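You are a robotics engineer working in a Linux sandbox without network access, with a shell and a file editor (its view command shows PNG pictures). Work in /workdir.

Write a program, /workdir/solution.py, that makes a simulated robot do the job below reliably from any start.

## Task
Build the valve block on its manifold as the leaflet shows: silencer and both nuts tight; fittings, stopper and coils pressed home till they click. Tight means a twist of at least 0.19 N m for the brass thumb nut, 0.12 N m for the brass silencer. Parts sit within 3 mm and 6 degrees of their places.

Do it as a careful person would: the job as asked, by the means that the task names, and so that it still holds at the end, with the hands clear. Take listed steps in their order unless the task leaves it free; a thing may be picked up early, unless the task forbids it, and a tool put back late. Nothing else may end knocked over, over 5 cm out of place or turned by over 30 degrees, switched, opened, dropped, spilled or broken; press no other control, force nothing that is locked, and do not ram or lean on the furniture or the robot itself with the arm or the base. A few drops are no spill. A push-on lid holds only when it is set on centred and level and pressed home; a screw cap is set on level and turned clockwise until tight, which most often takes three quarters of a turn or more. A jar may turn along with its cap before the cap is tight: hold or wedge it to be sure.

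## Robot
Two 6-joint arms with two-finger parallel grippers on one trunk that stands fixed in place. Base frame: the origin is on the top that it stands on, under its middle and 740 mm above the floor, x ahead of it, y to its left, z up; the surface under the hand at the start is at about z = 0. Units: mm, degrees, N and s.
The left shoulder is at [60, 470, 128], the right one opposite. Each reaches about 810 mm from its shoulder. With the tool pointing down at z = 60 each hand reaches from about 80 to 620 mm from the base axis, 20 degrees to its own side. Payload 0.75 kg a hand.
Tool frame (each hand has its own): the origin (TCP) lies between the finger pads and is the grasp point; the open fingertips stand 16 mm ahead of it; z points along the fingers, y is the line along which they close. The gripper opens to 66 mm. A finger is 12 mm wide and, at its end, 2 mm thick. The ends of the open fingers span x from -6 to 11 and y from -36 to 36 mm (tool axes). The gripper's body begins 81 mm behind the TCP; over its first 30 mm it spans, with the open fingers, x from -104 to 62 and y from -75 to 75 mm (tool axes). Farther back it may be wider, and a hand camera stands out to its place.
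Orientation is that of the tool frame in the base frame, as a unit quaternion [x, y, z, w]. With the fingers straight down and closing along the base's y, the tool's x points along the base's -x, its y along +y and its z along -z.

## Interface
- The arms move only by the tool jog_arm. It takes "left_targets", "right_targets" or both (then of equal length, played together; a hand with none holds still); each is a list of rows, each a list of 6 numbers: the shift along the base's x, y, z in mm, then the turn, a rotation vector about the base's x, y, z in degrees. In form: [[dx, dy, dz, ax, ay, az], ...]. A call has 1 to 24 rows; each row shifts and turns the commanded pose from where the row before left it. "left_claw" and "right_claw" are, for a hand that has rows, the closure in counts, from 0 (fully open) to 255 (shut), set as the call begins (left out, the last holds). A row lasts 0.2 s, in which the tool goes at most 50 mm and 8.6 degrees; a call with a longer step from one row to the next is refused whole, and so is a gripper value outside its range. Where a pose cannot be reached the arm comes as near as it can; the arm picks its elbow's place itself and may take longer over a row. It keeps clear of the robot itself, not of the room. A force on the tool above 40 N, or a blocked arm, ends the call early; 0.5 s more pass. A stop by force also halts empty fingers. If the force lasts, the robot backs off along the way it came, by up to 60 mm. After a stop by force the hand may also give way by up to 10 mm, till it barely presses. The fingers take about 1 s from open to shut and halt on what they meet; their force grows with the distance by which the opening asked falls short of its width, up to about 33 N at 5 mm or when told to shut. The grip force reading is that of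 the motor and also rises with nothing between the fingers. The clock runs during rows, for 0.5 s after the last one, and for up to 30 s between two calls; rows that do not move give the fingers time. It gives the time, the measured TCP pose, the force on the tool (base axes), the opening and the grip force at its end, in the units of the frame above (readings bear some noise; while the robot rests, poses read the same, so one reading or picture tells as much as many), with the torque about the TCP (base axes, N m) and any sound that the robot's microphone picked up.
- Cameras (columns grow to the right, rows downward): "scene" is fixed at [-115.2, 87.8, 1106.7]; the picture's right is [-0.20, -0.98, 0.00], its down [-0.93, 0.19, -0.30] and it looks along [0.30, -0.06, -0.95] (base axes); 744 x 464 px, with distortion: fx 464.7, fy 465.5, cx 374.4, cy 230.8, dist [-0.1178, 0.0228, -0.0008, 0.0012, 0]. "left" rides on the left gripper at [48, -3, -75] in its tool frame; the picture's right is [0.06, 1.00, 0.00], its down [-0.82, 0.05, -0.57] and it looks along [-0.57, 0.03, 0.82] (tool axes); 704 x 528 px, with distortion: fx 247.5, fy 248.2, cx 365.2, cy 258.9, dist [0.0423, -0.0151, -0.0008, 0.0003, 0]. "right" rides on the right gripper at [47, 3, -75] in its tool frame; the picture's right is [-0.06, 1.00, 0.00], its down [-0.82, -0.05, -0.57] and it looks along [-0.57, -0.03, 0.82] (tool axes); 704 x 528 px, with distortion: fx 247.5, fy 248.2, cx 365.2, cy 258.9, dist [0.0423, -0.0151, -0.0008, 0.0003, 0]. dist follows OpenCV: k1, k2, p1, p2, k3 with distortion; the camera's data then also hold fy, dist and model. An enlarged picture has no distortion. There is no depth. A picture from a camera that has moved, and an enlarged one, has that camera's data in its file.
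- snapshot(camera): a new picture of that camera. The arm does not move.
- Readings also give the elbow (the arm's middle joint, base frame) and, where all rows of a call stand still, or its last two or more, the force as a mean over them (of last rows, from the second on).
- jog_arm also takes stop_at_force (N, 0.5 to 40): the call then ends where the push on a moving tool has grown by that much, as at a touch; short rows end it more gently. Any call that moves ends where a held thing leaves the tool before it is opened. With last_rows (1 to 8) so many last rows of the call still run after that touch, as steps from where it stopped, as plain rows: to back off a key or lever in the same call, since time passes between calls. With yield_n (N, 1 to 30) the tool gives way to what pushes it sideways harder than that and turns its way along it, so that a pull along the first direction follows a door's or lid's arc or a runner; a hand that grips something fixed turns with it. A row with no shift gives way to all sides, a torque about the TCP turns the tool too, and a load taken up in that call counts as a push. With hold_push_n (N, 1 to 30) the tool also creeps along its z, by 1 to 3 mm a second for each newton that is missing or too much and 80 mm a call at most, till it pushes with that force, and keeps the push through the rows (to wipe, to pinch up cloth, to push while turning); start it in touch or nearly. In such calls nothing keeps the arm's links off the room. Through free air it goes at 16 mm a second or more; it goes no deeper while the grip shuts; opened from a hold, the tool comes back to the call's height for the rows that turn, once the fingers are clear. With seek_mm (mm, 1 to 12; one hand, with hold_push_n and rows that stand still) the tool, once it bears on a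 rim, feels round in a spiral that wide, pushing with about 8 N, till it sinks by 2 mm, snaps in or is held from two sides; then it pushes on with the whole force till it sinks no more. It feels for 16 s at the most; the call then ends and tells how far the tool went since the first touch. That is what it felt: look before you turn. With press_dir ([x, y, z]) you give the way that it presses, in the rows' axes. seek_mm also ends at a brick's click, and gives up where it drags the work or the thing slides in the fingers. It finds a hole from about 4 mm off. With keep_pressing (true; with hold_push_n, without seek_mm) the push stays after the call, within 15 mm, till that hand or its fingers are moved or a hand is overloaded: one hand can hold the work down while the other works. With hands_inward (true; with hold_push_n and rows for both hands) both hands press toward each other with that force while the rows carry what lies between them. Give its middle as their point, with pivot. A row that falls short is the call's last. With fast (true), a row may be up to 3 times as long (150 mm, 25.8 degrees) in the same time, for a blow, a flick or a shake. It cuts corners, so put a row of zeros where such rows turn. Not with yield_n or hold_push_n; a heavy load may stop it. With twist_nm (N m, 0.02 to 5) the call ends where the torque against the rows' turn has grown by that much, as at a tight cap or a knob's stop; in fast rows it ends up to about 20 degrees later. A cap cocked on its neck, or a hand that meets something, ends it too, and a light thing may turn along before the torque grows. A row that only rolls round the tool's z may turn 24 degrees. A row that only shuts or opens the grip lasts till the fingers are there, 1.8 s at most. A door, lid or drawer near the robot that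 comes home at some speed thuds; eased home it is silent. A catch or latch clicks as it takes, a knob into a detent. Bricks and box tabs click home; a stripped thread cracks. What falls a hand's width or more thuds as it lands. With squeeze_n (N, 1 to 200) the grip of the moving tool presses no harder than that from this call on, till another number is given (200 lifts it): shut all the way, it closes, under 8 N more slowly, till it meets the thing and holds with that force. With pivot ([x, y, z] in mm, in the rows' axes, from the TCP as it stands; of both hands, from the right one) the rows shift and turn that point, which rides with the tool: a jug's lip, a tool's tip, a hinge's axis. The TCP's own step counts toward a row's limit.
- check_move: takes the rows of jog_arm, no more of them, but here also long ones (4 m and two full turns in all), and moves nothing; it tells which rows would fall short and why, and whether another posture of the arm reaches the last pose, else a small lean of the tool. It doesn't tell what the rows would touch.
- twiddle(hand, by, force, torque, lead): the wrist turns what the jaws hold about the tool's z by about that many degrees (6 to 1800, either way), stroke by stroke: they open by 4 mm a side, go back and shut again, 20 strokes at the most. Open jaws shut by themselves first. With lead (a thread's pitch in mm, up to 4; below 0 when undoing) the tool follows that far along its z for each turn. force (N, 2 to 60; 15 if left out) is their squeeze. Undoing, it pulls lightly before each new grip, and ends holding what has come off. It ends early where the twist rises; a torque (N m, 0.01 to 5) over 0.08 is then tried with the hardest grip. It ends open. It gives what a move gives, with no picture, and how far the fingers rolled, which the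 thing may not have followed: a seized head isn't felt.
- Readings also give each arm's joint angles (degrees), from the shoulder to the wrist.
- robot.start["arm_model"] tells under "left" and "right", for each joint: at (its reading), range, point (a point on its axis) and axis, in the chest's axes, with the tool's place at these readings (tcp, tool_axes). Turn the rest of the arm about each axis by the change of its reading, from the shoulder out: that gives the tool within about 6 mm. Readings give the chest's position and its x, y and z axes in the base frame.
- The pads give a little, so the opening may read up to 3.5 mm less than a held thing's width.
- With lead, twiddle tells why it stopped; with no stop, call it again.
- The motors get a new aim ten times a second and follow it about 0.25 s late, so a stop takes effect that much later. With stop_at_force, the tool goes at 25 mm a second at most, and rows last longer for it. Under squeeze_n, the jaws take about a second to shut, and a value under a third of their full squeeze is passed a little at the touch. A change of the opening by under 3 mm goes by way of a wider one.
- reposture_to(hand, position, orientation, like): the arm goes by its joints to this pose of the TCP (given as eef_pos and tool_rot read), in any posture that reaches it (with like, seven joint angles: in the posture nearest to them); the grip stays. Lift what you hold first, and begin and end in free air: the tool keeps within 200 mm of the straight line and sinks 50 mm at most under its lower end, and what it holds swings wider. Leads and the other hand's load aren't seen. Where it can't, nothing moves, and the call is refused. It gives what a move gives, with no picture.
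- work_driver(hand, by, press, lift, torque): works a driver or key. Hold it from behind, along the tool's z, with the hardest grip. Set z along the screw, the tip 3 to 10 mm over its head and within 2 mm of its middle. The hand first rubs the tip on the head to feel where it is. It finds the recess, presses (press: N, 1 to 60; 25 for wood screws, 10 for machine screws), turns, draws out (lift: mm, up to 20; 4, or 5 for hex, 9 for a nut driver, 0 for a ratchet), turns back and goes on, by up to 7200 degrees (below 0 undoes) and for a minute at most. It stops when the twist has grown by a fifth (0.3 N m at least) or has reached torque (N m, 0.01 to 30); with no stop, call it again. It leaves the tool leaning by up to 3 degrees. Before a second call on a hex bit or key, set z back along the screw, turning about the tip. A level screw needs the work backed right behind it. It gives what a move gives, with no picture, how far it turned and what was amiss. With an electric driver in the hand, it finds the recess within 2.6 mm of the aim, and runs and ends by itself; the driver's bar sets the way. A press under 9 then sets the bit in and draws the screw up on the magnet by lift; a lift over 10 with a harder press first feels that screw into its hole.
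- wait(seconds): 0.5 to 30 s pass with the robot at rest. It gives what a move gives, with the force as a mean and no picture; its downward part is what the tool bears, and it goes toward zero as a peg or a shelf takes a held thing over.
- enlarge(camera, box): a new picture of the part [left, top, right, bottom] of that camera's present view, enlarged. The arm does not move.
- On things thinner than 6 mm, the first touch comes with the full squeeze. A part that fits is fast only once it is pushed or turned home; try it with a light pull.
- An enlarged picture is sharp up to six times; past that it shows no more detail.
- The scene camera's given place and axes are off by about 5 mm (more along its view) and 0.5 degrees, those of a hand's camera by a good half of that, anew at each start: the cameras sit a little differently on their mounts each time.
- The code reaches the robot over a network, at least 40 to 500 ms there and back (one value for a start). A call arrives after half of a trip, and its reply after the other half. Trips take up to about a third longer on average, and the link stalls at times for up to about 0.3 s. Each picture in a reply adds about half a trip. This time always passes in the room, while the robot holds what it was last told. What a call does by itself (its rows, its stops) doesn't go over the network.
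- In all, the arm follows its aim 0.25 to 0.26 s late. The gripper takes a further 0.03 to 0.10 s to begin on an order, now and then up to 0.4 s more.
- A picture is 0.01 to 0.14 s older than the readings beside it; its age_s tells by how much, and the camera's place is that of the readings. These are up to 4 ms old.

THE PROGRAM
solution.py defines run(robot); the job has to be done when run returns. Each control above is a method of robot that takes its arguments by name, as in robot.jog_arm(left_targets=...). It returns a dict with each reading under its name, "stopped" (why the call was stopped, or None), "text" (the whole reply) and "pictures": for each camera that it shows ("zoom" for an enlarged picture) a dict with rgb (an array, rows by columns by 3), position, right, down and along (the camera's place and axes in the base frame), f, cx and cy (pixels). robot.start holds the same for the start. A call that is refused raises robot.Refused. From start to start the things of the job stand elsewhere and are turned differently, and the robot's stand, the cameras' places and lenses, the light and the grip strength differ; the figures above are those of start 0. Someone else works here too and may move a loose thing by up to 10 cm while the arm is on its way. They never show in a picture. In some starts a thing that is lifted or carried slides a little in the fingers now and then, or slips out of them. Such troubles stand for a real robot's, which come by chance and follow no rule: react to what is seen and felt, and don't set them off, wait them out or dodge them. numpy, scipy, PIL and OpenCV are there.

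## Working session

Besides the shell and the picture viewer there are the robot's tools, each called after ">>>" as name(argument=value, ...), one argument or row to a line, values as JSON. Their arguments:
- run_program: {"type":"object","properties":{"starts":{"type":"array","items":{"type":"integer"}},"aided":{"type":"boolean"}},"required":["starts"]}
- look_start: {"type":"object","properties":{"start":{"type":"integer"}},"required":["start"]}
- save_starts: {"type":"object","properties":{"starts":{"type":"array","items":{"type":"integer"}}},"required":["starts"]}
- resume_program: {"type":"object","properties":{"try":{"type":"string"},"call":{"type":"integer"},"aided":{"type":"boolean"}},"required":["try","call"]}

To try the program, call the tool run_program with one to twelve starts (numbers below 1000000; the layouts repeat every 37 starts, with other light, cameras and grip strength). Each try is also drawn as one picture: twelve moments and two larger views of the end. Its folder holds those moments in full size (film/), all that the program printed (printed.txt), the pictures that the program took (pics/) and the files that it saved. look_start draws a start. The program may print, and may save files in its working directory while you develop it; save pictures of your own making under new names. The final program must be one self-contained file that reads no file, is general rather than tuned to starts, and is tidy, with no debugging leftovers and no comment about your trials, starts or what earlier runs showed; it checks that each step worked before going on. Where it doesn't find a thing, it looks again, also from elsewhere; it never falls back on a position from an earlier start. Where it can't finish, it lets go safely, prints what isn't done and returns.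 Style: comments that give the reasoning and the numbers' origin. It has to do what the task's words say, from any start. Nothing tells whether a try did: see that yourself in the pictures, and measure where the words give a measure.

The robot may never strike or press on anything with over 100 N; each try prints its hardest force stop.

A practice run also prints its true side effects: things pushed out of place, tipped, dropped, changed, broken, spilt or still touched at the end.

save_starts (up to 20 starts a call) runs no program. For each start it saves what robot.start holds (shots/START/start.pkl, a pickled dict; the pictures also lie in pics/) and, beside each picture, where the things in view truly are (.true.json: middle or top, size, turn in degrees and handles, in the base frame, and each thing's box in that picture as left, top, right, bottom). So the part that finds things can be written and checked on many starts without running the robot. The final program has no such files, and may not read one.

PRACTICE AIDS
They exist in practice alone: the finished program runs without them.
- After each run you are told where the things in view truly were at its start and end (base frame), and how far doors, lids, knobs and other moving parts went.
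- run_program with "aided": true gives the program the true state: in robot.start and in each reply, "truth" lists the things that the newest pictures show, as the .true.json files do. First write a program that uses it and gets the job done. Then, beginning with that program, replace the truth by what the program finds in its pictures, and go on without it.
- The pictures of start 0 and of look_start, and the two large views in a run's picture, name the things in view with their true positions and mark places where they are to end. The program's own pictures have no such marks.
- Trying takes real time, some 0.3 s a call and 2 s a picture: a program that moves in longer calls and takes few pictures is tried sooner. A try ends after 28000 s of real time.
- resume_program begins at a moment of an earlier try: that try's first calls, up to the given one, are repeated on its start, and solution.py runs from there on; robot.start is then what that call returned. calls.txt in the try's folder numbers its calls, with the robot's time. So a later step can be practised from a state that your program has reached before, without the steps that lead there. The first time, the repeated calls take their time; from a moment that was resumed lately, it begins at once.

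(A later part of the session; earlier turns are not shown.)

View /tmp/m.png

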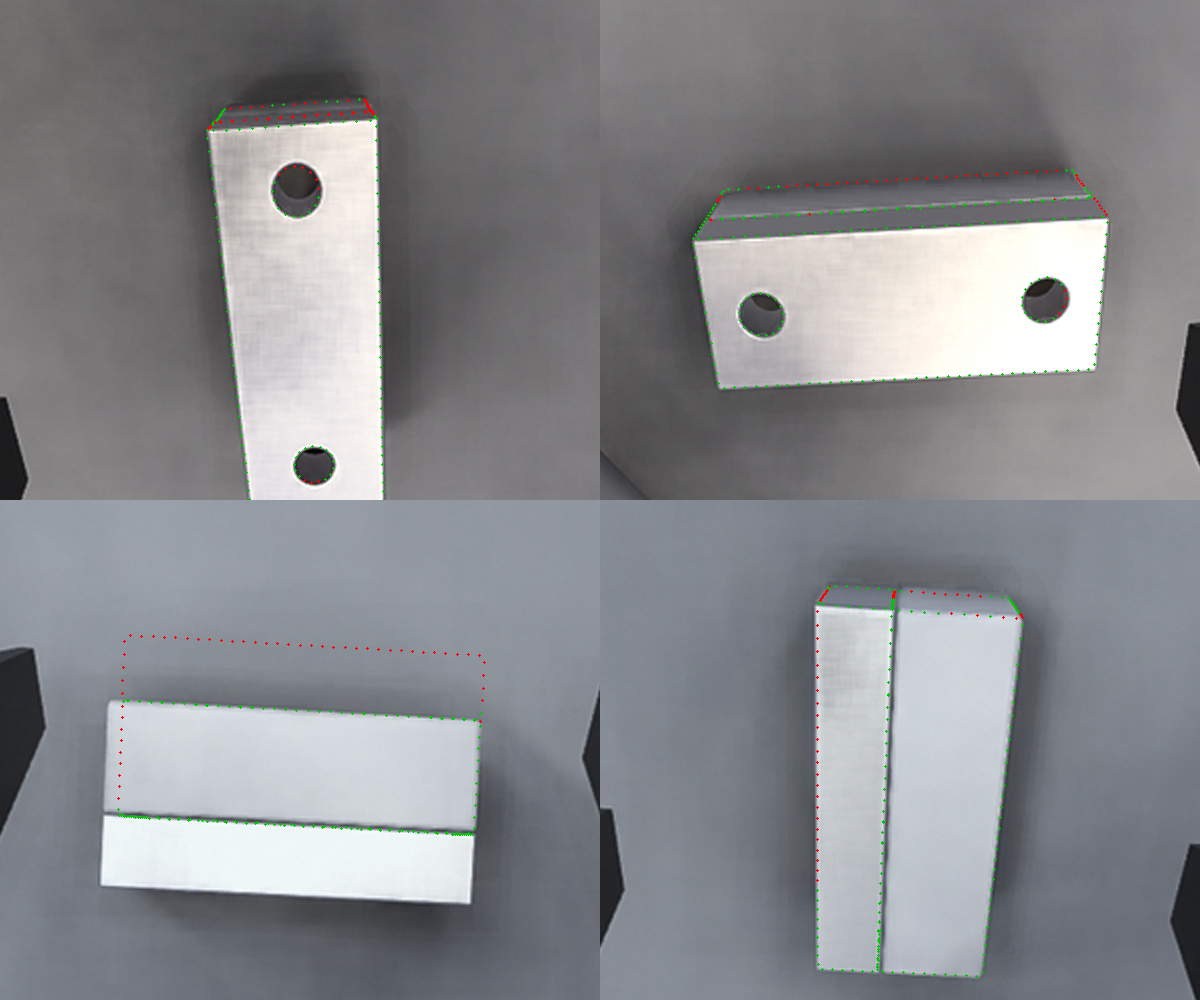

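```bash
cd /workdir; ls; wc -l src/*; cat src/i_job.py
```

```text
bak
dev
pics
runs
shots
solution.py
src
start0
tools
   117 src/a_geometry.py
   245 src/b_arm.py
   219 src/c_shapes.py
   253 src/d_vision.py
   272 src/e_cell.py
   387 src/f_find.py
   224 src/g_plan.py
   132 src/h_feel.py
   383 src/i_job.py
  2232 total


# ----------------------------------------------------------------------------------------------
# The job
# ----------------------------------------------------------------------------------------------

class Seat:
    """A part's place on the manifold.

    The part meets its hole or its pins entry mm over that place, and is surely in once it is lower
    than caught. There it either slides home, or clicks, or is screwed. base is the seat under it,
    where the part goes on to another part and not on to the manifold.
    """

    def __init__(self, name, kind, at, entry, clicks=False, thread=None, base=None):
        self.name, self.kind, self.T, self.entry = name, kind, pose(at), entry
        self.clicks, self.thread, self.base = clicks, thread, base
        self.caught = entry - (2.3 if kind is SILENCER else 4.5)  # the silencer's thread begins 4 mm down
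        self.part, self.fast, self.done = None, not (clicks or thread), False


class Thread:
    """pitch in mm, the twist that counts as tight in N m, and the height for the fingertips over the seat."""

    def __init__(self, pitch, twist, tips):
        self.pitch, self.twist, self.tips = pitch, twist, tips


def leaflet_steps():
    """The seats in the leaflet's order; stations are counted from the left."""
    stations = list(enumerate(STATIONS, 1))
    valves = [Seat(kind.name, kind, (0, y, 8), 8) for kind, y in zip(VALVES, STATIONS)]
    return [Seat("silencer", SILENCER, (FRONT, EXHAUST, -8), 8, thread=Thread(1.25, 0.12, 13.0)),
            *[Seat("fitting %d" % k, FITTING, (FRONT, y, -10), 10, clicks=True) for k, y in stations[:3]],
            Seat("stopper", STOPPER, (FRONT, STATIONS[3], -10), 10, clicks=True),
            *[Seat("seal %d" % k, SEAL, (0, y, 0), 16) for k, y in stations],
            *valves,
            Seat("strap", STRAP, (POSTS[0][0], 0, 36), 24),
            *[Seat(side + " nut", NUT, (x, y, 46), 14, thread=Thread(1.0, 0.19, 8.5)) for side, (x, y) in zip(("left", "right"), POSTS)],
            *[Seat("coil %d" % k, COIL, (STEM, y, 36), 18, clicks=True, base=valves[k - 1]) for k, y in stations[:3]]]


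def clicked(arm):
    """Whether the last thing heard was a snap; a part that comes out again pops."""
    return arm.sounds.rfind("snap") > arm.sounds.rfind("pop")


class Job:
    def __init__(self, robot):
        self.seats = leaflet_steps()
        stock = collections.Counter([RACK] + [seat.kind for seat in self.seats])
        self.cell = Cell(robot)
        self.finder, self.planner = Finder(self.cell, stock), Planner(self.cell)
        self.busy = None  # the hold that is being tried

    def place_of(self, seat):
        return self.cell.manifold.T @ seat.T

    def over(self, arm, tool, height):
        self.cell.travel(arm, arm.joints_for(shifted(tool, EZ * height)))

    # Taking and leaving

    def pick(self, part, hold):
        arm, cell, self.busy = hold.arm, self.cell, hold
        arm.set_claw(OPEN)
        self.over(arm, hold.tool, HOVER)
        self.finder.pinpoint(arm, part)
        T = min(stances(part.kind, part.T), key=lambda stance: norm(change_between(hold.T, stance)[3:]))
        tool, change = T @ hold.grasp.G, change_between(hold.T, T)
        if (norm(change[:3]) > 10 or norm(change[3:]) > 12 or arm.margin(arm.joints_for(tool)) < 0
                or cell.room(part, T).clearance(tool, hold.opening, cap=2.0, floor=-20.0) < 0.5):
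            raise Changed("the %s does not lie as it seemed to" % part.name)
        tool = shifted(tool, EZ * max(0, 0.5 + part.shape.bottom(T) - lowest_of(fingers_at(tool, hold.opening))))
        arm.set_claw(hold.opening)
        arm.line(shifted(tool, EZ * 10), 14)
        arm.line(tool, 4)
        miss = change_between(tool, arm.true_pose())
        if norm(miss[:3]) > 5:
            raise Trouble("the fingers stopped %.0f mm from their place at the %s" % (norm(miss[:3]), part.name))
        arm.grip(0)
        cell.note("gripped", part.name, miss[:3], arm.opening, arm.reply[arm.hand + "_grip_force"])
        if not -4.5 < arm.opening - hold.grasp.width < 2.5:  # the pads give by up to 3.5 mm
            raise Trouble("the fingers shut to %.0f mm on the %s" % (arm.opening, part.name))
        place = inv(arm.true_pose()) @ T
        arm.held, arm.width = part, hold.grasp.width
        arm.hold = shifted(place, -EY * (place @ hold.grasp.G)[1, 3])  # shutting fingers centre it
        arm.rise(HOVER)

    def look_in_hand(self, arm, beside=()):
        """Measure how the part sits in the fingers. Gives the view, and whether it sits as was thought."""
        part = arm.held
        view = self.cell.look(arm, np.vstack([*beside, around(carry(arm.true_pose() @ arm.hold, part.shape.middle), part.shape.radius + 8)]))
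        tool, pads = arm.true_pose(), inv(arm.hold) @ pose((0, 0, 10))
        # Between flat pads a part can slide along them and swivel about the closing axis, and little else.
        near, far = (Fit(view, part.shape, tool @ arm.hold, spread, pivot=pads) for spread in ((1.2, 1, 1.2, 1, 3, 1.5), (4, 1, 4, 1.5, 10, 2)))
        fit = far if far.support > near.support + 0.08 else near
        self.cell.note("in hand", part.name, near.support, far.support, change_between(tool @ arm.hold @ pads, fit.T @ pads), arm.opening)
        if fit.support < 0.35:
            return view, False
        change = change_between(arm.hold, inv(tool) @ fit.T)
        arm.hold = inv(tool) @ fit.T
        return view, norm(change[:3]) < 4 and norm(change[3:]) < 5

    def release(self, probe, opening):
        arm = probe.arm
        probe.relax()
        arm.held.T, arm.held = probe.pose(), None
        arm.grip(opening)
        arm.rise(HOVER)
        arm.grip(OPEN)

    def set_down(self, hold):
        """Stand the held part on the table, after a look that the spot is still bare."""
        arm, self.busy = hold.arm, hold
        for _ in range(3):
            self.over(arm, hold.T @ inv(arm.hold), HOVER)
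            self.look_in_hand(arm)
            self.finder.observe(arm)
            tool = hold.T @ inv(arm.hold)
            if (arm.margin(arm.joints_for(tool)) > 0
                    and self.cell.room(arm.held).clearance(tool, hold.opening, arm.load(np.eye(4)), 2.0, -20.0) > 1):
                break
            hold = self.planner.spot_for(arm, hold.T[:3, 3])
        else:
            raise Trouble("no bare spot was found for the %s" % arm.held.name)
        probe, part = Probe(arm, arm.hold, hold.T), arm.held
        probe.go_over(10, 14)
        probe.go_over(3, 4)
        probe.land(0)
        probe.push(6)
        self.cell.note("set down", part.name, probe.miss())
        self.release(probe, hold.opening)
        part.T = shifted(hold.T, (part.T - hold.T)[:3, 3] * (1, 1, 0))

    # Seating

    def sight(self, view, seat, beside):
        """The seat's pose as this view shows it, so that the arm's own errors cancel."""
        base = seat.base.part if seat.base else self.cell.manifold
        S, others = self.place_of(seat), [thing for thing in self.finder.standing() if thing not in (base, seat.part)]
        blockers = bodies_of([thing for thing in others if norm(thing.middle() - S[:3, 3]) < 200]) + beside
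        fit = Fit(view, base.shape if seat.base else MANIFOLD_MARKS, base.T, (1.5, 1.5, 1.5, 0.3, 0.3, 0.3), blockers, inv(base.T) @ S)
        self.cell.note("sight", fit.support, fit.count, change_between(S, fit.T @ inv(base.T) @ S))
        return fit.T @ inv(base.T) @ S if fit.support > 0.4 else S

    def insert(self, hold, seat):
        """Feel the held part into its seat, take it as far down as it goes, and let go of it."""
        arm, part, S, self.busy = hold.arm, hold.arm.held, self.place_of(seat), hold
        for _ in range(5):
            self.over(arm, hold.T @ inv(arm.hold), seat.entry + 25)
            view, steady = self.look_in_hand(arm, [around(S[:3, 3] + EZ * seat.entry, 40)])
            if not steady:
                hold = self.planner.at_seat(seat, part, **self.planner.as_held(arm)).best(0)
                if not hold:
                    raise Changed("the %s has slid too far in the fingers" % part.name)
                continue
            probe = Probe(arm, arm.hold, self.sight(view, seat, arm.load(arm.true_pose())) @ inv(S) @ hold.T)
            arm.sounds = ""
            if self.enter(probe, seat):
                break
            probe.relax()
            arm.rise(seat.entry + 25 - probe.miss()[2])
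        else:
            raise Trouble("the %s did not go in" % part.name)
        if seat.clicks:
            probe.press((8, 8, 11, 14, 18), lambda: clicked(arm))
        elif seat.thread:
            probe.push(PUSH)
        self.cell.note("pressed", probe.miss(), arm.sounds)
        part.seat, seat.part = seat, part
        self.release(probe, hold.opening)
        seat.fast = clicked(arm) if seat.clicks else not seat.thread

    def enter(self, probe, seat):
        # Holes 40 mm apart allow over a degree of yaw; those of the strap, 200 mm apart, a quarter of one.
        within = (0.4, 0.15) if seat.kind is STRAP else (0.6, 180 if seat.kind.round else 0.5)
        probe.go_over(seat.entry + 2.5, 8)
        probe.centre(seat.entry, *within)
        self.cell.note("centred", probe.miss())
        probe.land(seat.entry)
        probe.arm.trace = [probe.miss()[:3]]  # note
        found = probe.feel(seat.caught)
        self.cell.note("felt", found, probe.miss(), "tool", probe.arm.true_pose()[:3, :3].T @ (probe.miss()[:3] * (1, 1, 0)), len(probe.arm.trace) - 1, *[vec(*t).round(1) for t in probe.arm.trace])
        if found and not seat.thread:
            probe.sink(3.0 if seat.clicks else 1.5)
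            self.cell.note("sunk", probe.miss())
        if found and seat.kind is STRAP:  # with one end on its stud and the other not, it has swivelled or skewed
            self.look_in_hand(probe.arm)
            probe.hold = probe.arm.hold
            self.cell.note("strap", probe.miss())
            return norm(probe.miss()[3:]) < 3.5 and abs(probe.miss()[5]) < 1.2 and probe.miss()[2] < 10
        return found

    def height_in(self, arm, seat):
        """How far over its seat a part is seen. One that is not in at all counts as loose again."""
        part, S = seat.part, self.place_of(seat)
        view = self.cell.look(arm, around(S[:3, 3] + EZ * seat.entry / 2, max(45, part.shape.radius + 10)))
        seen = self.sight(view, seat, [(solid, shifted(S, EZ * height)) for solid in part.shape.solids for height in (0, seat.entry)])
        others = bodies_of([thing for thing in self.finder.standing() if thing is not part and norm(thing.middle() - S[:3, 3]) < 200])
        fit = max((Fit(view, part.shape, shifted(seen, EZ * height), (0.8, 0.8, 2, 1.5, 1.5, 0.01 if part.kind.round else 1), others, np.eye(4), -0.5)
                   for height in np.arange(0, seat.entry + 1, 4)), key=lambda fit: fit.support)
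        miss = change_between(seen, fit.T)
        self.cell.note("height", seat.name, fit.support, fit.count, miss)
        if fit.support < 0.45 or miss[2] > seat.caught + 1 or norm(miss[:2]) > 3:
            part.T, part.seat, seat.part = S @ inv(seen) @ fit.T, None, None
            if fit.support < 0.45:
                self.finder.lose(part)
            raise Trouble("the %s is not in its seat" % part.name)
        part.T, part.seen = shifted(S, EZ * max(miss[2], 0)), fit.T
        return miss[2]

    def press_home(self, seat):
        """Push on a part's top with the tips of the shut fingers."""
        top = seat.kind.shape.top()
        pokes = [Grasp(pose(EZ * top - R[:, 2] * TIP, R), 0.0) for R in [rot(EY * lean) @ DOWN for lean in range(-30, 31, 5)]]
        holds = self.planner.at_seat(seat, seat.part, grasps=pokes)
        hold = self.busy = min(filter(None, map(holds.best, range(holds.bound.size))), key=lambda hold: hold.cost, default=None)
        if not hold:
            raise Trouble("no hand can press on the %s" % seat.name)
        arm = hold.arm
        self.over(arm, hold.tool, seat.entry + 25)
        height = self.height_in(arm, seat)
        probe = Probe(arm, inv(hold.grasp.G), shifted(hold.T, seat.part.seen[:3, 3] - seat.part.T[:3, 3]))
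        arm.grip(0)
        arm.sounds = ""
        probe.go_over(height + 3, 8)
        probe.centre(height, 1.0, 180)
        probe.land(height)
        probe.press((8, 11, 14, 18, 23, 28) if seat.clicks else (8, 8, 11, 11), lambda: clicked(arm))
        self.cell.note("poked", probe.miss(), arm.sounds)
        # A part that takes 28 N at its full depth had clicked before, though it was not heard.
        seat.fast = seat.fast or clicked(arm) or height < 0.8
        probe.relax()
        arm.rise(HOVER)
        arm.grip(OPEN)
        return arm

    def longest_stroke(self, seat, opening):
        """The upright hold from which a hand can roll farthest round a part, and how far that is."""
        room, rolls, best = self.cell.room(seat.part), np.arange(-164, 165, 4), (0, 0, None)
        grasp, S = Grasp(pose(EZ * (seat.thread.tips + TIP), DOWN), opening), self.place_of(seat)
        for arm in self.cell.arms:
            low, high = (arm.joints_for(shifted(S @ grasp.G, EZ * rise)) * vec(1, 1, 1, 1, 1, 0) for rise in (0, seat.kind.shape.height))
            margin = min(arm.margin(low), arm.margin(high), 20)
            if margin > -0.99:
                tools = [arm.true_pose(low + vec(0, 0, 0, 0, 0, roll)) for roll in rolls]
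                for free, run in itertools.groupby(tools, lambda tool: room.clearance(tool, opening, cap=3.0) > 2.5):
                    run = list(run)
                    stroke = 4 * (len(run) - 1)
                    if free and stroke + margin > best[0]:
                        best = (stroke + margin, stroke, Hold(arm, grasp, run[0] @ inv(grasp.G), opening, 0))
        if best[1] < 20:
            raise Trouble("no hand has room to turn the %s" % seat.name)
        return best[2], best[1]

    def tighten(self, seat):
        """Turn a part stroke by stroke until the fingers slip on it.

        Under the full grip they slip at 0.25 to 0.4 N m, which is over what is asked and does the
        thread no harm. The twist is the last joint's, less the friction that it shows on the way back.
        """
        thread, width = seat.thread, seat.kind.grips[0][1]
        hold, stroke = self.longest_stroke(seat, width + 8)
        arm, self.busy = hold.arm, hold
        arm.set_claw(OPEN)
        self.over(arm, hold.tool, seat.kind.shape.height)
        height = self.height_in(arm, seat)
        home = shifted(hold.tool, seat.part.seen[:3, 3] - seat.part.T[:3, 3])
        arm.set_claw(hold.opening)
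        arm.line(shifted(home, EZ * 10), 10)
        arm.line(home, 4)
        steps, friction, twists = -(-stroke // 60), 0.15, [0.0]  # a short slip does not drag the hand aside
        for _ in range(int((height / thread.pitch + 2) * 360 / stroke) + 2):
            arm.grip(0)
            if not -4.5 < arm.opening - width < 2.5:
                raise Trouble("the fingers shut to %.0f mm on the %s" % (arm.opening, seat.name))
            for _ in range(steps):
                twists.append(arm.roll(stroke / steps) - friction)
                seat.fast = sorted(twists[-4:])[-2] > 0.16 and max(twists[-4:]) > max(thread.twist + 0.04, 0.2)
                if seat.fast:
                    break
            arm.grip(hold.opening)
            if seat.fast:
                break
            friction += 0.4 * (-arm.roll(-stroke) - friction)
            if norm(step_between(home, arm.true_pose())[:3]) > 2.5:
                arm.line(home, 3)
        self.cell.note("twists", arm.hand, stroke, friction, step_between(home, arm.true_pose())[:3], vec(*twists))
        arm.rise(HOVER)
        arm.grip(OPEN)
        return arm

    def finish(self, seat, arm):
        """See that a part in its seat is right down and fast, and work at it until it is."""
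        for _ in range(3):
            if arm and self.height_in(arm, seat) < 1.8 and seat.fast:
                seat.part.T, seat.done = self.place_of(seat), True
                return
            arm = self.tighten(seat) if seat.thread else self.press_home(seat)
        raise Trouble("the %s does not go home" % seat.name)

    # The whole

    def fetch(self, seat):
        """Bring a part one move nearer to this seat. Gives the arm that did."""
        finder = self.finder
        finder.search([seat.kind], 6 if finder.loose(seat.kind) else 24)
        parts = finder.loose(seat.kind)
        if not parts:
            raise Trouble("no %s was found" % seat.kind.name)
        on_top = [part for part in parts if part.middle()[2] > DECK + 3 and norm(part.middle() - self.cell.manifold.middle()) < 140]
        move = self.planner.plan(on_top or parts, seat)
        self.cell.note("==", seat.name, move.part.name, move.part.T, move.take.arm.hand, "lean", move.take.grasp.lean, "w", move.take.grasp.width, "cost", move.cost, "home" if move.home else move.leave.T)
        self.pick(move.part, move.take)
        if move.home:
            self.insert(move.leave, seat)
        else:
            self.set_down(move.leave)
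        return move.take.arm

    def recover(self, trouble):
        """After trouble, leave the hands empty, open and clear of the work."""
        hold, self.busy = self.busy, None
        if not hold:
            return
        arm = hold.arm
        if not isinstance(trouble, (Changed, Dropped)):
            self.planner.failed[arm].append(hold.tool)
        for _ in range(3):
            try:
                if arm.held and arm.opening < 4:
                    part, arm.held = arm.held, None
                    part.T = arm.true_pose() @ arm.hold
                    self.finder.lose(part)
                if arm.held:
                    arm.rise(30)
                    self.set_down(self.planner.spot_for(arm, arm.true_pose()[:3, 3]))
                else:
                    arm.grip(max(arm.opening, min(hold.opening, arm.opening + 8)))
                    arm.rise(HOVER)
                    arm.grip(OPEN)
                return
            except Trouble as further:
                trouble = further
                self.cell.note("TROUBLE again", trouble)
        raise trouble

    def fill(self, seat):
        for _ in range(12):
            try:
                arm = None if seat.part else self.fetch(seat)
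                if seat.part:
                    self.finish(seat, arm)
                self.busy = None
                if seat.done:
                    return
            except Trouble as trouble:
                print("%s: %s" % (seat.name, trouble))
                self.cell.note("TROUBLE", trouble)
                self.recover(trouble)
        raise Trouble("the %s could not be fitted" % seat.name)

    def work(self):
        self.cell.calibrate()
        self.finder.search(list(self.finder.stock), 14)
        for seat in self.seats:
            self.fill(seat)

    def stand_back(self):
        for arm in self.cell.arms:
            self.cell.park(arm)


def run(robot):
    job = Job(robot)
    for step in (job.work, job.stand_back):
        try:
            step()
        except (Trouble, robot.Refused) as trouble:
            print("Stopped: %s." % trouble)
    left = [seat.name for seat in job.seats if not seat.done]
    print("Not done: %s." % ", ".join(left) if left else "The valve block is built.")
```

```bash
cd /workdir; cat src/h_feel.py; cat src/b_arm.py
```

```text
# ----------------------------------------------------------------------------------------------
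# Feeling a part into its place
# ----------------------------------------------------------------------------------------------

SHOULDER = vec(0, 1, 0, 0, 0, 0)
PUSH = 8.0  # N; the joints' friction takes about three of them
GUESSES = np.stack(np.meshgrid(*[np.arange(-4, 4.01, 0.2)] * 2), -1).reshape(-1, 2)  # where a hole may truly be


def swept(a, b):
    """How surely a stroke from a to b falls into a hole at each of the guesses; chamfers catch from about 0.7 mm."""
    along = np.clip((GUESSES - a) @ (b - a) / max((b - a) @ (b - a), 1e-9), 0, 1)
    return np.exp(-((GUESSES - a - along[:, None] * (b - a)) ** 2).sum(1) / 0.7 ** 2)


class Probe:
    """Moves a frame that rides with the tool (hold) toward the pose goal, in touch with things.

    The big joints stick and then jump by millimetres. So the shoulder only bears down, and the
    light wrist joints steer: a millimetre costs them just 0.3 degrees of lean.
    """

    def __init__(self, arm, hold, goal):
        self.arm, self.hold, self.goal = arm, hold, goal

    def pose(self):
        return self.arm.true_pose() @ self.hold

    def miss(self):
        return step_between(self.goal, self.pose())

    def jacobian(self):
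        return self.arm.chain.jacobian(self.arm.q + self.arm.offset, self.pose()[:3, 3])

    def sidestep(self, shift, yaw=0.0):
        """The change of the joints for a level shift and a turn about the upright."""
        step, joints = np.zeros(6), [1, 3, 4, 5]
        step[joints] = np.linalg.solve(self.jacobian()[[0, 1, 2, 5]][:, joints], np.r_[shift, 0, yaw])
        return step

    def pushing(self, force):
        arm = self.arm
        return arm.rest_aim(arm.q) + arm.push_aim(arm.q + arm.offset, -EZ * force, self.pose()[:3, 3])

    def send(self, aims):
        if not self.arm.send(aims):
            raise Trouble("the %s arm was stopped: %s" % (self.arm.hand, self.arm.why))

    def push(self, force):
        self.send([self.pushing(force)] * 2)

    def go_over(self, height, pace):
        self.arm.line(shifted(self.goal @ inv(self.hold), EZ * height), pace)

    def centre(self, height, within, yaw_within):
        """Steer so that landing at this height will hit the goal. A dying shake frees the wrist of its friction."""
        for _ in range(3):
            slope, miss = self.jacobian()[:3, 1], self.miss()
            shift = -miss[:2] - slope[:2] * (height - miss[2]) / slope[2]
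            if norm(shift) < within and abs(miss[5]) < yaw_within:
                break
            step = self.sidestep(shift, -miss[5] * (yaw_within < 90)) * (1 - SHOULDER)
            aim, shake = self.arm.rest_aim(self.arm.q + step), np.where(step < 0, -1, 1) * vec(0, 0, 0, 0.25, 0.2, 0.3)
            self.send([aim + shake * size * (-1) ** k for k, size in enumerate(np.linspace(1.8, 0.5, 6))] + [aim])

    def land(self, height):
        """Lower the shoulder alone, as if to go 3.5 mm under this height."""
        way = (self.miss()[2] - height + 3.5) / -self.jacobian()[2, 1]
        aim = self.arm.rest_aim(self.arm.q) + SHOULDER * STICK
        self.send([aim + SHOULDER * way * share for share in (0, 0.33, 0.66, 1)])

    def wiggle(self, rock):
        """Push while the wrist goes round a shrinking circle and rocks about the upright by so many degrees.

        A part that hangs on a rim, or has found one of its two pins, then slides down.
        """
        aim, turns = self.pushing(PUSH + 2), zip(np.linspace(0, 4 * np.pi, 11), np.linspace(1, 0.5, 11))
        self.send([aim + size * self.sidestep(3 * vec(np.cos(a), np.sin(a)), rock * np.sin(0.75 * a)) for a, size in turns] + [aim])

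    def feel(self, caught, rock):
        """Drag the part to and fro until it sinks under the height caught; tell whether it did.

        Each stroke crosses the likeliest places not yet crossed. The aim runs ahead of the part
        on a leash, whose length adapts to the friction. A part that sinks a little or will not be
        dragged has snagged on something: more dragging would only jam it and tilt the hand.
        """
        spread = (GUESSES ** 2).sum(1) / 2
        belief = np.exp(-spread / 0.9 ** 2) + 0.1 * np.exp(-spread / 1.8 ** 2)  # the cameras' errors, mostly and at worst
        strokes = [length * vec(np.cos(a), np.sin(a)) for a in np.arange(32) * np.pi / 16 for length in (1.5, 2.5, 3.5)]
        leash, drift, snagged = 2.0, np.zeros(2), True
        self.push(PUSH)
        for _ in range(20):
            before = self.miss()
            here = before[:2]
            if before[2] < caught or norm(here) > 6 or norm(before[3:5]) > 4:
                break
            if snagged:
                self.wiggle(rock)
                snagged = False
                self.arm.trace.append(self.miss()[:3])  # note
            else:
                stroke = max(strokes, key=lambda way: belief @ swept(here, here + way) / (3 + norm(way)))
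                aim, step = self.pushing(PUSH), self.sidestep(stroke + unit(stroke) * leash + drift)
                self.send([aim + step * share for share in (0.5, 0.75, 1)])
                short = here + stroke - self.miss()[:2]
                leash, drift = np.clip(leash + 0.5 * short @ unit(stroke), 0.5, 4.5), np.clip(drift + 0.25 * short, -1.5, 1.5)
                belief *= 1 - 0.4 * swept(here, here + stroke)
                snagged = short @ unit(stroke) > 0.75 * norm(stroke)
                self.arm.trace.append((*(here + stroke), *self.miss()[:3]))  # note
            belief *= 1 - 0.8 * swept(here, self.miss()[:2])
            snagged = snagged or self.miss()[2] < before[2] - 0.5
        return self.miss()[2] < caught and norm(self.miss()[:2]) < 6

    def sink(self, height):
        """Go down to this height, upright again, wherever the hole has put the part."""
        miss = self.miss()
        if miss[2] > height + 0.5:
            T = pose(self.goal[:3, 3] + (*miss[:2], height), rot(EZ * miss[5]) @ self.goal[:3, :3])
            self.arm.line(T @ inv(self.hold), 4)

    def press(self, forces, done):
        """Push ever harder until done(), or until the hand skids."""
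        start = self.miss()
        for force in forces:
            if done() or norm((self.miss() - start)[:2]) > 3.5:
                break
            self.push(force)

    def relax(self):
        self.send([self.arm.rest_aim(self.arm.q)] * 2)


# ----------------------------------------------------------------------------------------------
# The arms
# ----------------------------------------------------------------------------------------------

# The joints are waist, shoulder, elbow, forearm roll, wrist pitch and wrist roll. Each acts as a
# spring with dry friction. These figures were measured by comparing commands with readings.
STICK = vec(0.27, 0.54, 0.43, 0.17, 0.14, 0.29)  # degrees by which a moving joint trails
SOFTNESS = vec(0.3, 0.24, 0.29, 1.5, 1.5, 2.0)  # degrees a joint yields per N m
SAG = vec(0.75, 0.53, 0.57) / 300  # degrees per mm of level upper arm / forearm / forearm (elbow)
OPEN = 66.0  # the gripper's full opening
TIP = 16.0  # the fingertips stand this far ahead of the TCP


class Chain:
    """Kinematics of an arm with a spherical wrist. Each link lies along its own x axis."""

    AXES = (2, 1, 1, 0, 1, 0)
    TOOL = np.array([[0.0, 0, 1], [0, 1, 0], [-1, 0, 0]])

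    def __init__(self, start, hand):
        model = start["arm_model"][hand]
        chest = pose(start["chest position"], np.transpose(start["chest axes"]))
        real = [0, 1, 3, 4, 5, 6]  # the model's third joint is a dummy
        points = carry(chest, model["point"])[real]
        axes = (np.array(model["axis"]) @ chest[:3, :3].T)[real]
        self.first = chest @ pose(model["tcp"], rot(turn_of(np.transpose(model["tool_axes"]))))
        self.shoulder = points[1]
        self.upper, self.fore = norm(points[2] - points[1]), norm(points[4] - points[2])
        self.palm = norm(self.first[:3, 3] - points[4])
        self.start = self.solve(self.first)
        self.sign = np.sign((self.forward(self.start)[2] * axes).sum(1))
        self.real, self.at = real, np.array(model["at"])[real]
        ends = self.start[:, None] + self.sign[:, None] * (np.array(model["range"])[real] - self.at[:, None])
        self.low, self.high = ends.min(1), ends.max(1)

    def from_readings(self, angles):
        return self.start + self.sign * (np.array(angles)[self.real] - self.at)

    def forward(self, q):
        """The tool's pose, and a point on each joint's axis and that axis."""
        R, p, points, axes = np.eye(3), self.shoulder, [], []
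        for axis, angle, length in zip(self.AXES, q, (0, self.upper, self.fore, 0, 0, self.palm)):
            points.append(p)
            axes.append(R[:, axis])
            R = R @ rot(np.eye(3)[axis] * angle)
            p = p + R[:, 0] * length
        return pose(p, R @ self.TOOL), np.array(points), np.array(axes)

    def jacobian(self, q, point=None):
        """Shift (mm) of a point that rides with the tool, and the tool's turn, per joint degree."""
        T, points, axes = self.forward(q)
        point = T[:3, 3] if point is None else point
        return np.vstack([np.cross(axes, point - points).T * RAD, axes.T])

    def solve(self, T):
        """The elbow-up joint angles for a tool pose or an array of them; NaN beyond the arm's length."""
        upper, fore = self.upper, self.fore
        wrist = T[..., :3, 3] - self.palm * T[..., :3, 2] - self.shoulder
        span = np.linalg.norm(wrist, axis=-1)
        span = np.where((abs(upper - fore) + 1 < span) & (span < upper + fore), span, np.nan)
        waist = np.arctan2(wrist[..., 1], wrist[..., 0])
        shoulder = -np.arcsin(wrist[..., 2] / span) - np.arccos((upper ** 2 + span ** 2 - fore ** 2) / (2 * upper * span))
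        elbow = np.arccos((span ** 2 - upper ** 2 - fore ** 2) / (2 * upper * fore))
        cw, sw, cp, sp = np.cos(waist), np.sin(waist), np.cos(shoulder + elbow), np.sin(shoulder + elbow)
        forearm = np.stack([cw * cp, sw * cp, -sp, -sw, cw, 0 * sp, cw * sp, sw * sp, cp], -1)
        W = forearm.reshape(*span.shape, 3, 3) @ T[..., :3, :3] @ self.TOOL.T  # what the wrist must turn
        return np.stack([waist, shoulder, elbow, np.arctan2(W[..., 1, 0], -W[..., 2, 0]),
                         np.arccos(np.clip(W[..., 0, 0], -1, 1)), np.arctan2(W[..., 0, 1], W[..., 0, 2])], -1) / RAD

    def droop(self, q):
        """What gravity does to shoulder and elbow: it grows with the links' level lengths."""
        upper, fore = self.upper * np.cos(q[1] * RAD), self.fore * np.cos((q[1] + q[2]) * RAD)
        return vec(0, SAG[0] * upper + SAG[1] * fore, SAG[2] * fore, 0, 0, 0)


class Arm:
    """One arm, moved by its joints so that friction, sag and the motors' offsets are made up for.

    q is what the motors read; aim is what they are told. The true pose is that of q + offset.
    """

    def __init__(self, robot, hand):
        self.robot, self.hand = robot, hand
        self.side = 1 if hand == "left" else -1
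        self.chain = Chain(robot.start, hand)
        self.offset = np.zeros(6)
        self.given_mount = inv(self.chain.first) @ camera_pose(robot.start["pictures"][hand])
        self.mount = self.given_mount.copy()
        self.q = self.chain.start.copy()
        self.aim = self.q - self.chain.droop(self.q)
        self.reply = robot.start
        self.opening = OPEN
        self.claw = 0
        self.why = ""  # the reason for the last stop
        self.sounds = ""
        self.held, self.hold, self.width = None, None, None  # the part in the fingers, its pose in the tool, its width

    # What the readings say

    def true_pose(self, q=None, offset=None):
        q = self.q if q is None else q
        offset = self.offset if offset is None else offset
        return self.chain.forward(q + offset)[0]

    def joints_for(self, T):
        """The readings at which the tool is truly at T."""
        return self.chain.solve(T) - self.offset

    def margin(self, q):
        """Degrees to the nearest joint limit; a nearly straight elbow or wrist counts as one."""
        low = np.maximum(self.chain.low, (-360, -360, 14, -360, 12, -360))
        return np.nan_to_num(np.minimum(q - low, self.chain.high - q).min(-1), nan=-1.0)

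    def read(self, reply):
        """Blend joint angles and tool pose, each rounded in its own way, into one reading."""
        self.reply = reply
        q = self.chain.from_readings(reply[self.hand + "_joint angles"])
        told = pose(reply[self.hand + "_eef_pos"], quat_matrix(reply[self.hand + "_tool_rot"]))
        weight = 1 / vec(0.06, 0.06, 0.06, 0.04, 0.04, 0.04)
        A = np.vstack([self.chain.jacobian(q) * weight[:, None], np.eye(6) / 0.03])
        b = np.r_[step_between(self.chain.forward(q)[0], told) * weight, np.zeros(6)]
        self.q = q + np.linalg.lstsq(A, b, rcond=None)[0]
        self.opening = reply[self.hand + "_opening"]
        self.sounds += reply.get("heard", "")
        self.force = np.array(reply[self.hand + "_wrist_force"])
        self.torque = np.array(reply[self.hand + "_ft_torque"])

    def read_camera(self, picture):
        """A picture tells where the arm has crept to since the last reading."""
        self.q = self.chain.solve(camera_pose(picture) @ inv(self.given_mount))

    def load(self, tool):
        """The solids that the hand holds, as (solid, pose), with the tool at the given pose."""
        return [(solid, tool @ self.hold) for solid in self.held.shape.solids] if self.held else []

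    def bodies(self):
        """The upper arm, the forearm and the hand, as (solid, pose)."""
        T, points, _ = self.chain.forward(self.q + self.offset)
        links = [(LINK, pose(a, swing(EZ, b - a))) for a, b in (points[1:3], points[2:5:2])]
        return links + fingers_at(T, self.opening) + [(box, T) for box in HAND_BODY]

    def find_aim(self):
        """After a call that moved the aim by itself, get it back from the motors' torques."""
        _, points, axes = self.chain.forward(self.q)
        torques = np.r_[np.cross(axes, points[4] - points)[:3] @ self.force / 1000, axes[3:] @ self.torque]
        self.aim = self.q - self.chain.droop(self.q) - SOFTNESS * torques

    # Motion

    def rest_aim(self, q):
        """The aim under which the joints bear no friction at q, and so do not creep."""
        return q - self.chain.droop(q)

    def push_aim(self, q, force, point=None):
        """The extra aim that makes the tool exert this force at a point, and no torque there."""
        return SOFTNESS * (self.chain.jacobian(q, point)[:3].T @ force) / RAD / 1000

    def play(self, rows):
        """One call of jog_arm; tells whether it ran to its end."""
        self.read(self.robot.jog_arm(**{self.hand + "_targets": [[round(float(v), 3) for v in row] for row in rows],
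                                        self.hand + "_claw": self.claw}))
        done = not self.reply["stopped"] and "out of reach" not in self.reply["text"]
        if not done:
            self.why = self.reply["stopped"] or "the pose is out of its reach"
            self.read(self.robot.wait(seconds=1.0))  # time for emptied fingers to shut
            self.find_aim()
        if self.held and self.opening < 4:
            raise Dropped("the %s slipped out of the fingers" % self.held.name)
        return done

    def send(self, aims):
        """Play joint aims, one a row; steps too long for one row are split."""
        rows = []
        for aim in aims:
            whole = step_between(self.chain.forward(self.aim)[0], self.chain.forward(aim)[0])
            count = int(max(norm(whole[:3]) / 44, norm(whole[3:]) / 7.8)) + 1  # limits: 50 mm, 8.6 deg
            stops = [self.chain.forward(self.aim + (aim - self.aim) * k / count)[0] for k in range(count + 1)]
            rows += [step_between(a, b) for a, b in zip(stops, stops[1:])]
            self.aim = aim
        return all(self.play(part) for part in np.array_split(np.array(rows), -(-len(rows) // 24)))

    def roll(self, by, pace):
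        """Turn the last joint alone, by pace degrees a row (24 at most). Gives the twist that it then exerts."""
        count, axis = int(abs(by) / pace) + 1, self.chain.forward(self.aim)[0][:3, 2]
        self.aim = self.aim + vec(0, 0, 0, 0, 0, by)
        if not self.play([np.r_[0, 0, 0, axis * by / count]] * count + [np.zeros(6)]):
            raise Trouble("the %s wrist was stopped: %s" % (self.hand, self.why))
        return -self.torque @ axis

    def allows(self, goal):
        """Whether the controller, which keeps the arm off the robot's body, lets it take these readings."""
        stops = [self.chain.forward(q)[0] for q in np.linspace(self.aim, self.rest_aim(goal), 13)]
        rows = [step_between(a, b).round(3).tolist() for a, b in zip(stops, stops[1:])]
        return "last pose" not in self.robot.check_move(**{self.hand + "_targets": rows})["text"]

    def follow(self, path):
        """Go through joint readings in free air. Each joint is led by as much as it will trail."""
        aims, before, lead = [], self.q, np.zeros(6)
        for q in path:
            lead = np.where(abs(q - before) > 0.02, np.sign(q - before), lead)
            aims.append(self.rest_aim(q) + STICK * lead)
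            before = q
        start, goal = self.q, path[-1]
        done = self.send(aims + [aims[-1], self.rest_aim(goal)])
        if done:  # a joint that slid a good way shows how far the aim is from what it is taken for
            self.aim = self.aim + 0.4 * (self.q - goal) * (abs(goal - start) > 1.0)
        return done

    def sweep(self, start, goal, pace=40.0):
        """Joint readings from start to goal, pace mm (or 7 degrees) apart."""
        whole = step_between(self.true_pose(start), self.true_pose(goal))
        count = int(np.ceil(max(norm(whole[:3]) / pace, norm(whole[3:]) / 7, abs(goal - start).max() / 10)))
        return [start + (goal - start) * (k + 1) / count for k in range(count)] or [goal]

    def line(self, T, pace):
        """Move straight to the true pose T, by pace mm a row."""
        start = self.true_pose()
        whole = step_between(start, T)
        count = int(max(norm(whole[:3]) / pace, norm(whole[3:]) / 7)) + 1
        path = [self.joints_for(pose(start[:3, 3] + whole[:3] * k / count, rot(whole[3:] * k / count) @ start[:3, :3]))
                for k in range(1, count + 1)]
        if np.isnan(path).any():
            raise Trouble("a straight move leaves the %s arm's reach" % self.hand)
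        if not self.follow(path):
            raise Trouble("the %s arm was stopped: %s" % (self.hand, self.why))

    def rise(self, height):
        """Go straight up by so much, or as far as the arm reaches."""
        for lift in np.arange(height, 4, -5.0):
            if self.margin(self.joints_for(shifted(self.true_pose(), EZ * lift))) > -0.99:
                return self.line(shifted(self.true_pose(), EZ * lift), 12)

    def set_claw(self, opening):
        self.claw = int(round(np.clip(255 * (1 - opening / OPEN), 0, 255)))

    def grip(self, opening):
        self.set_claw(opening)
        self.send([self.aim])


def camera_pose(picture):
    axes = np.transpose([picture["right"], picture["down"], picture["along"]])
    return pose(picture["position"], rot(turn_of(axes)))
```

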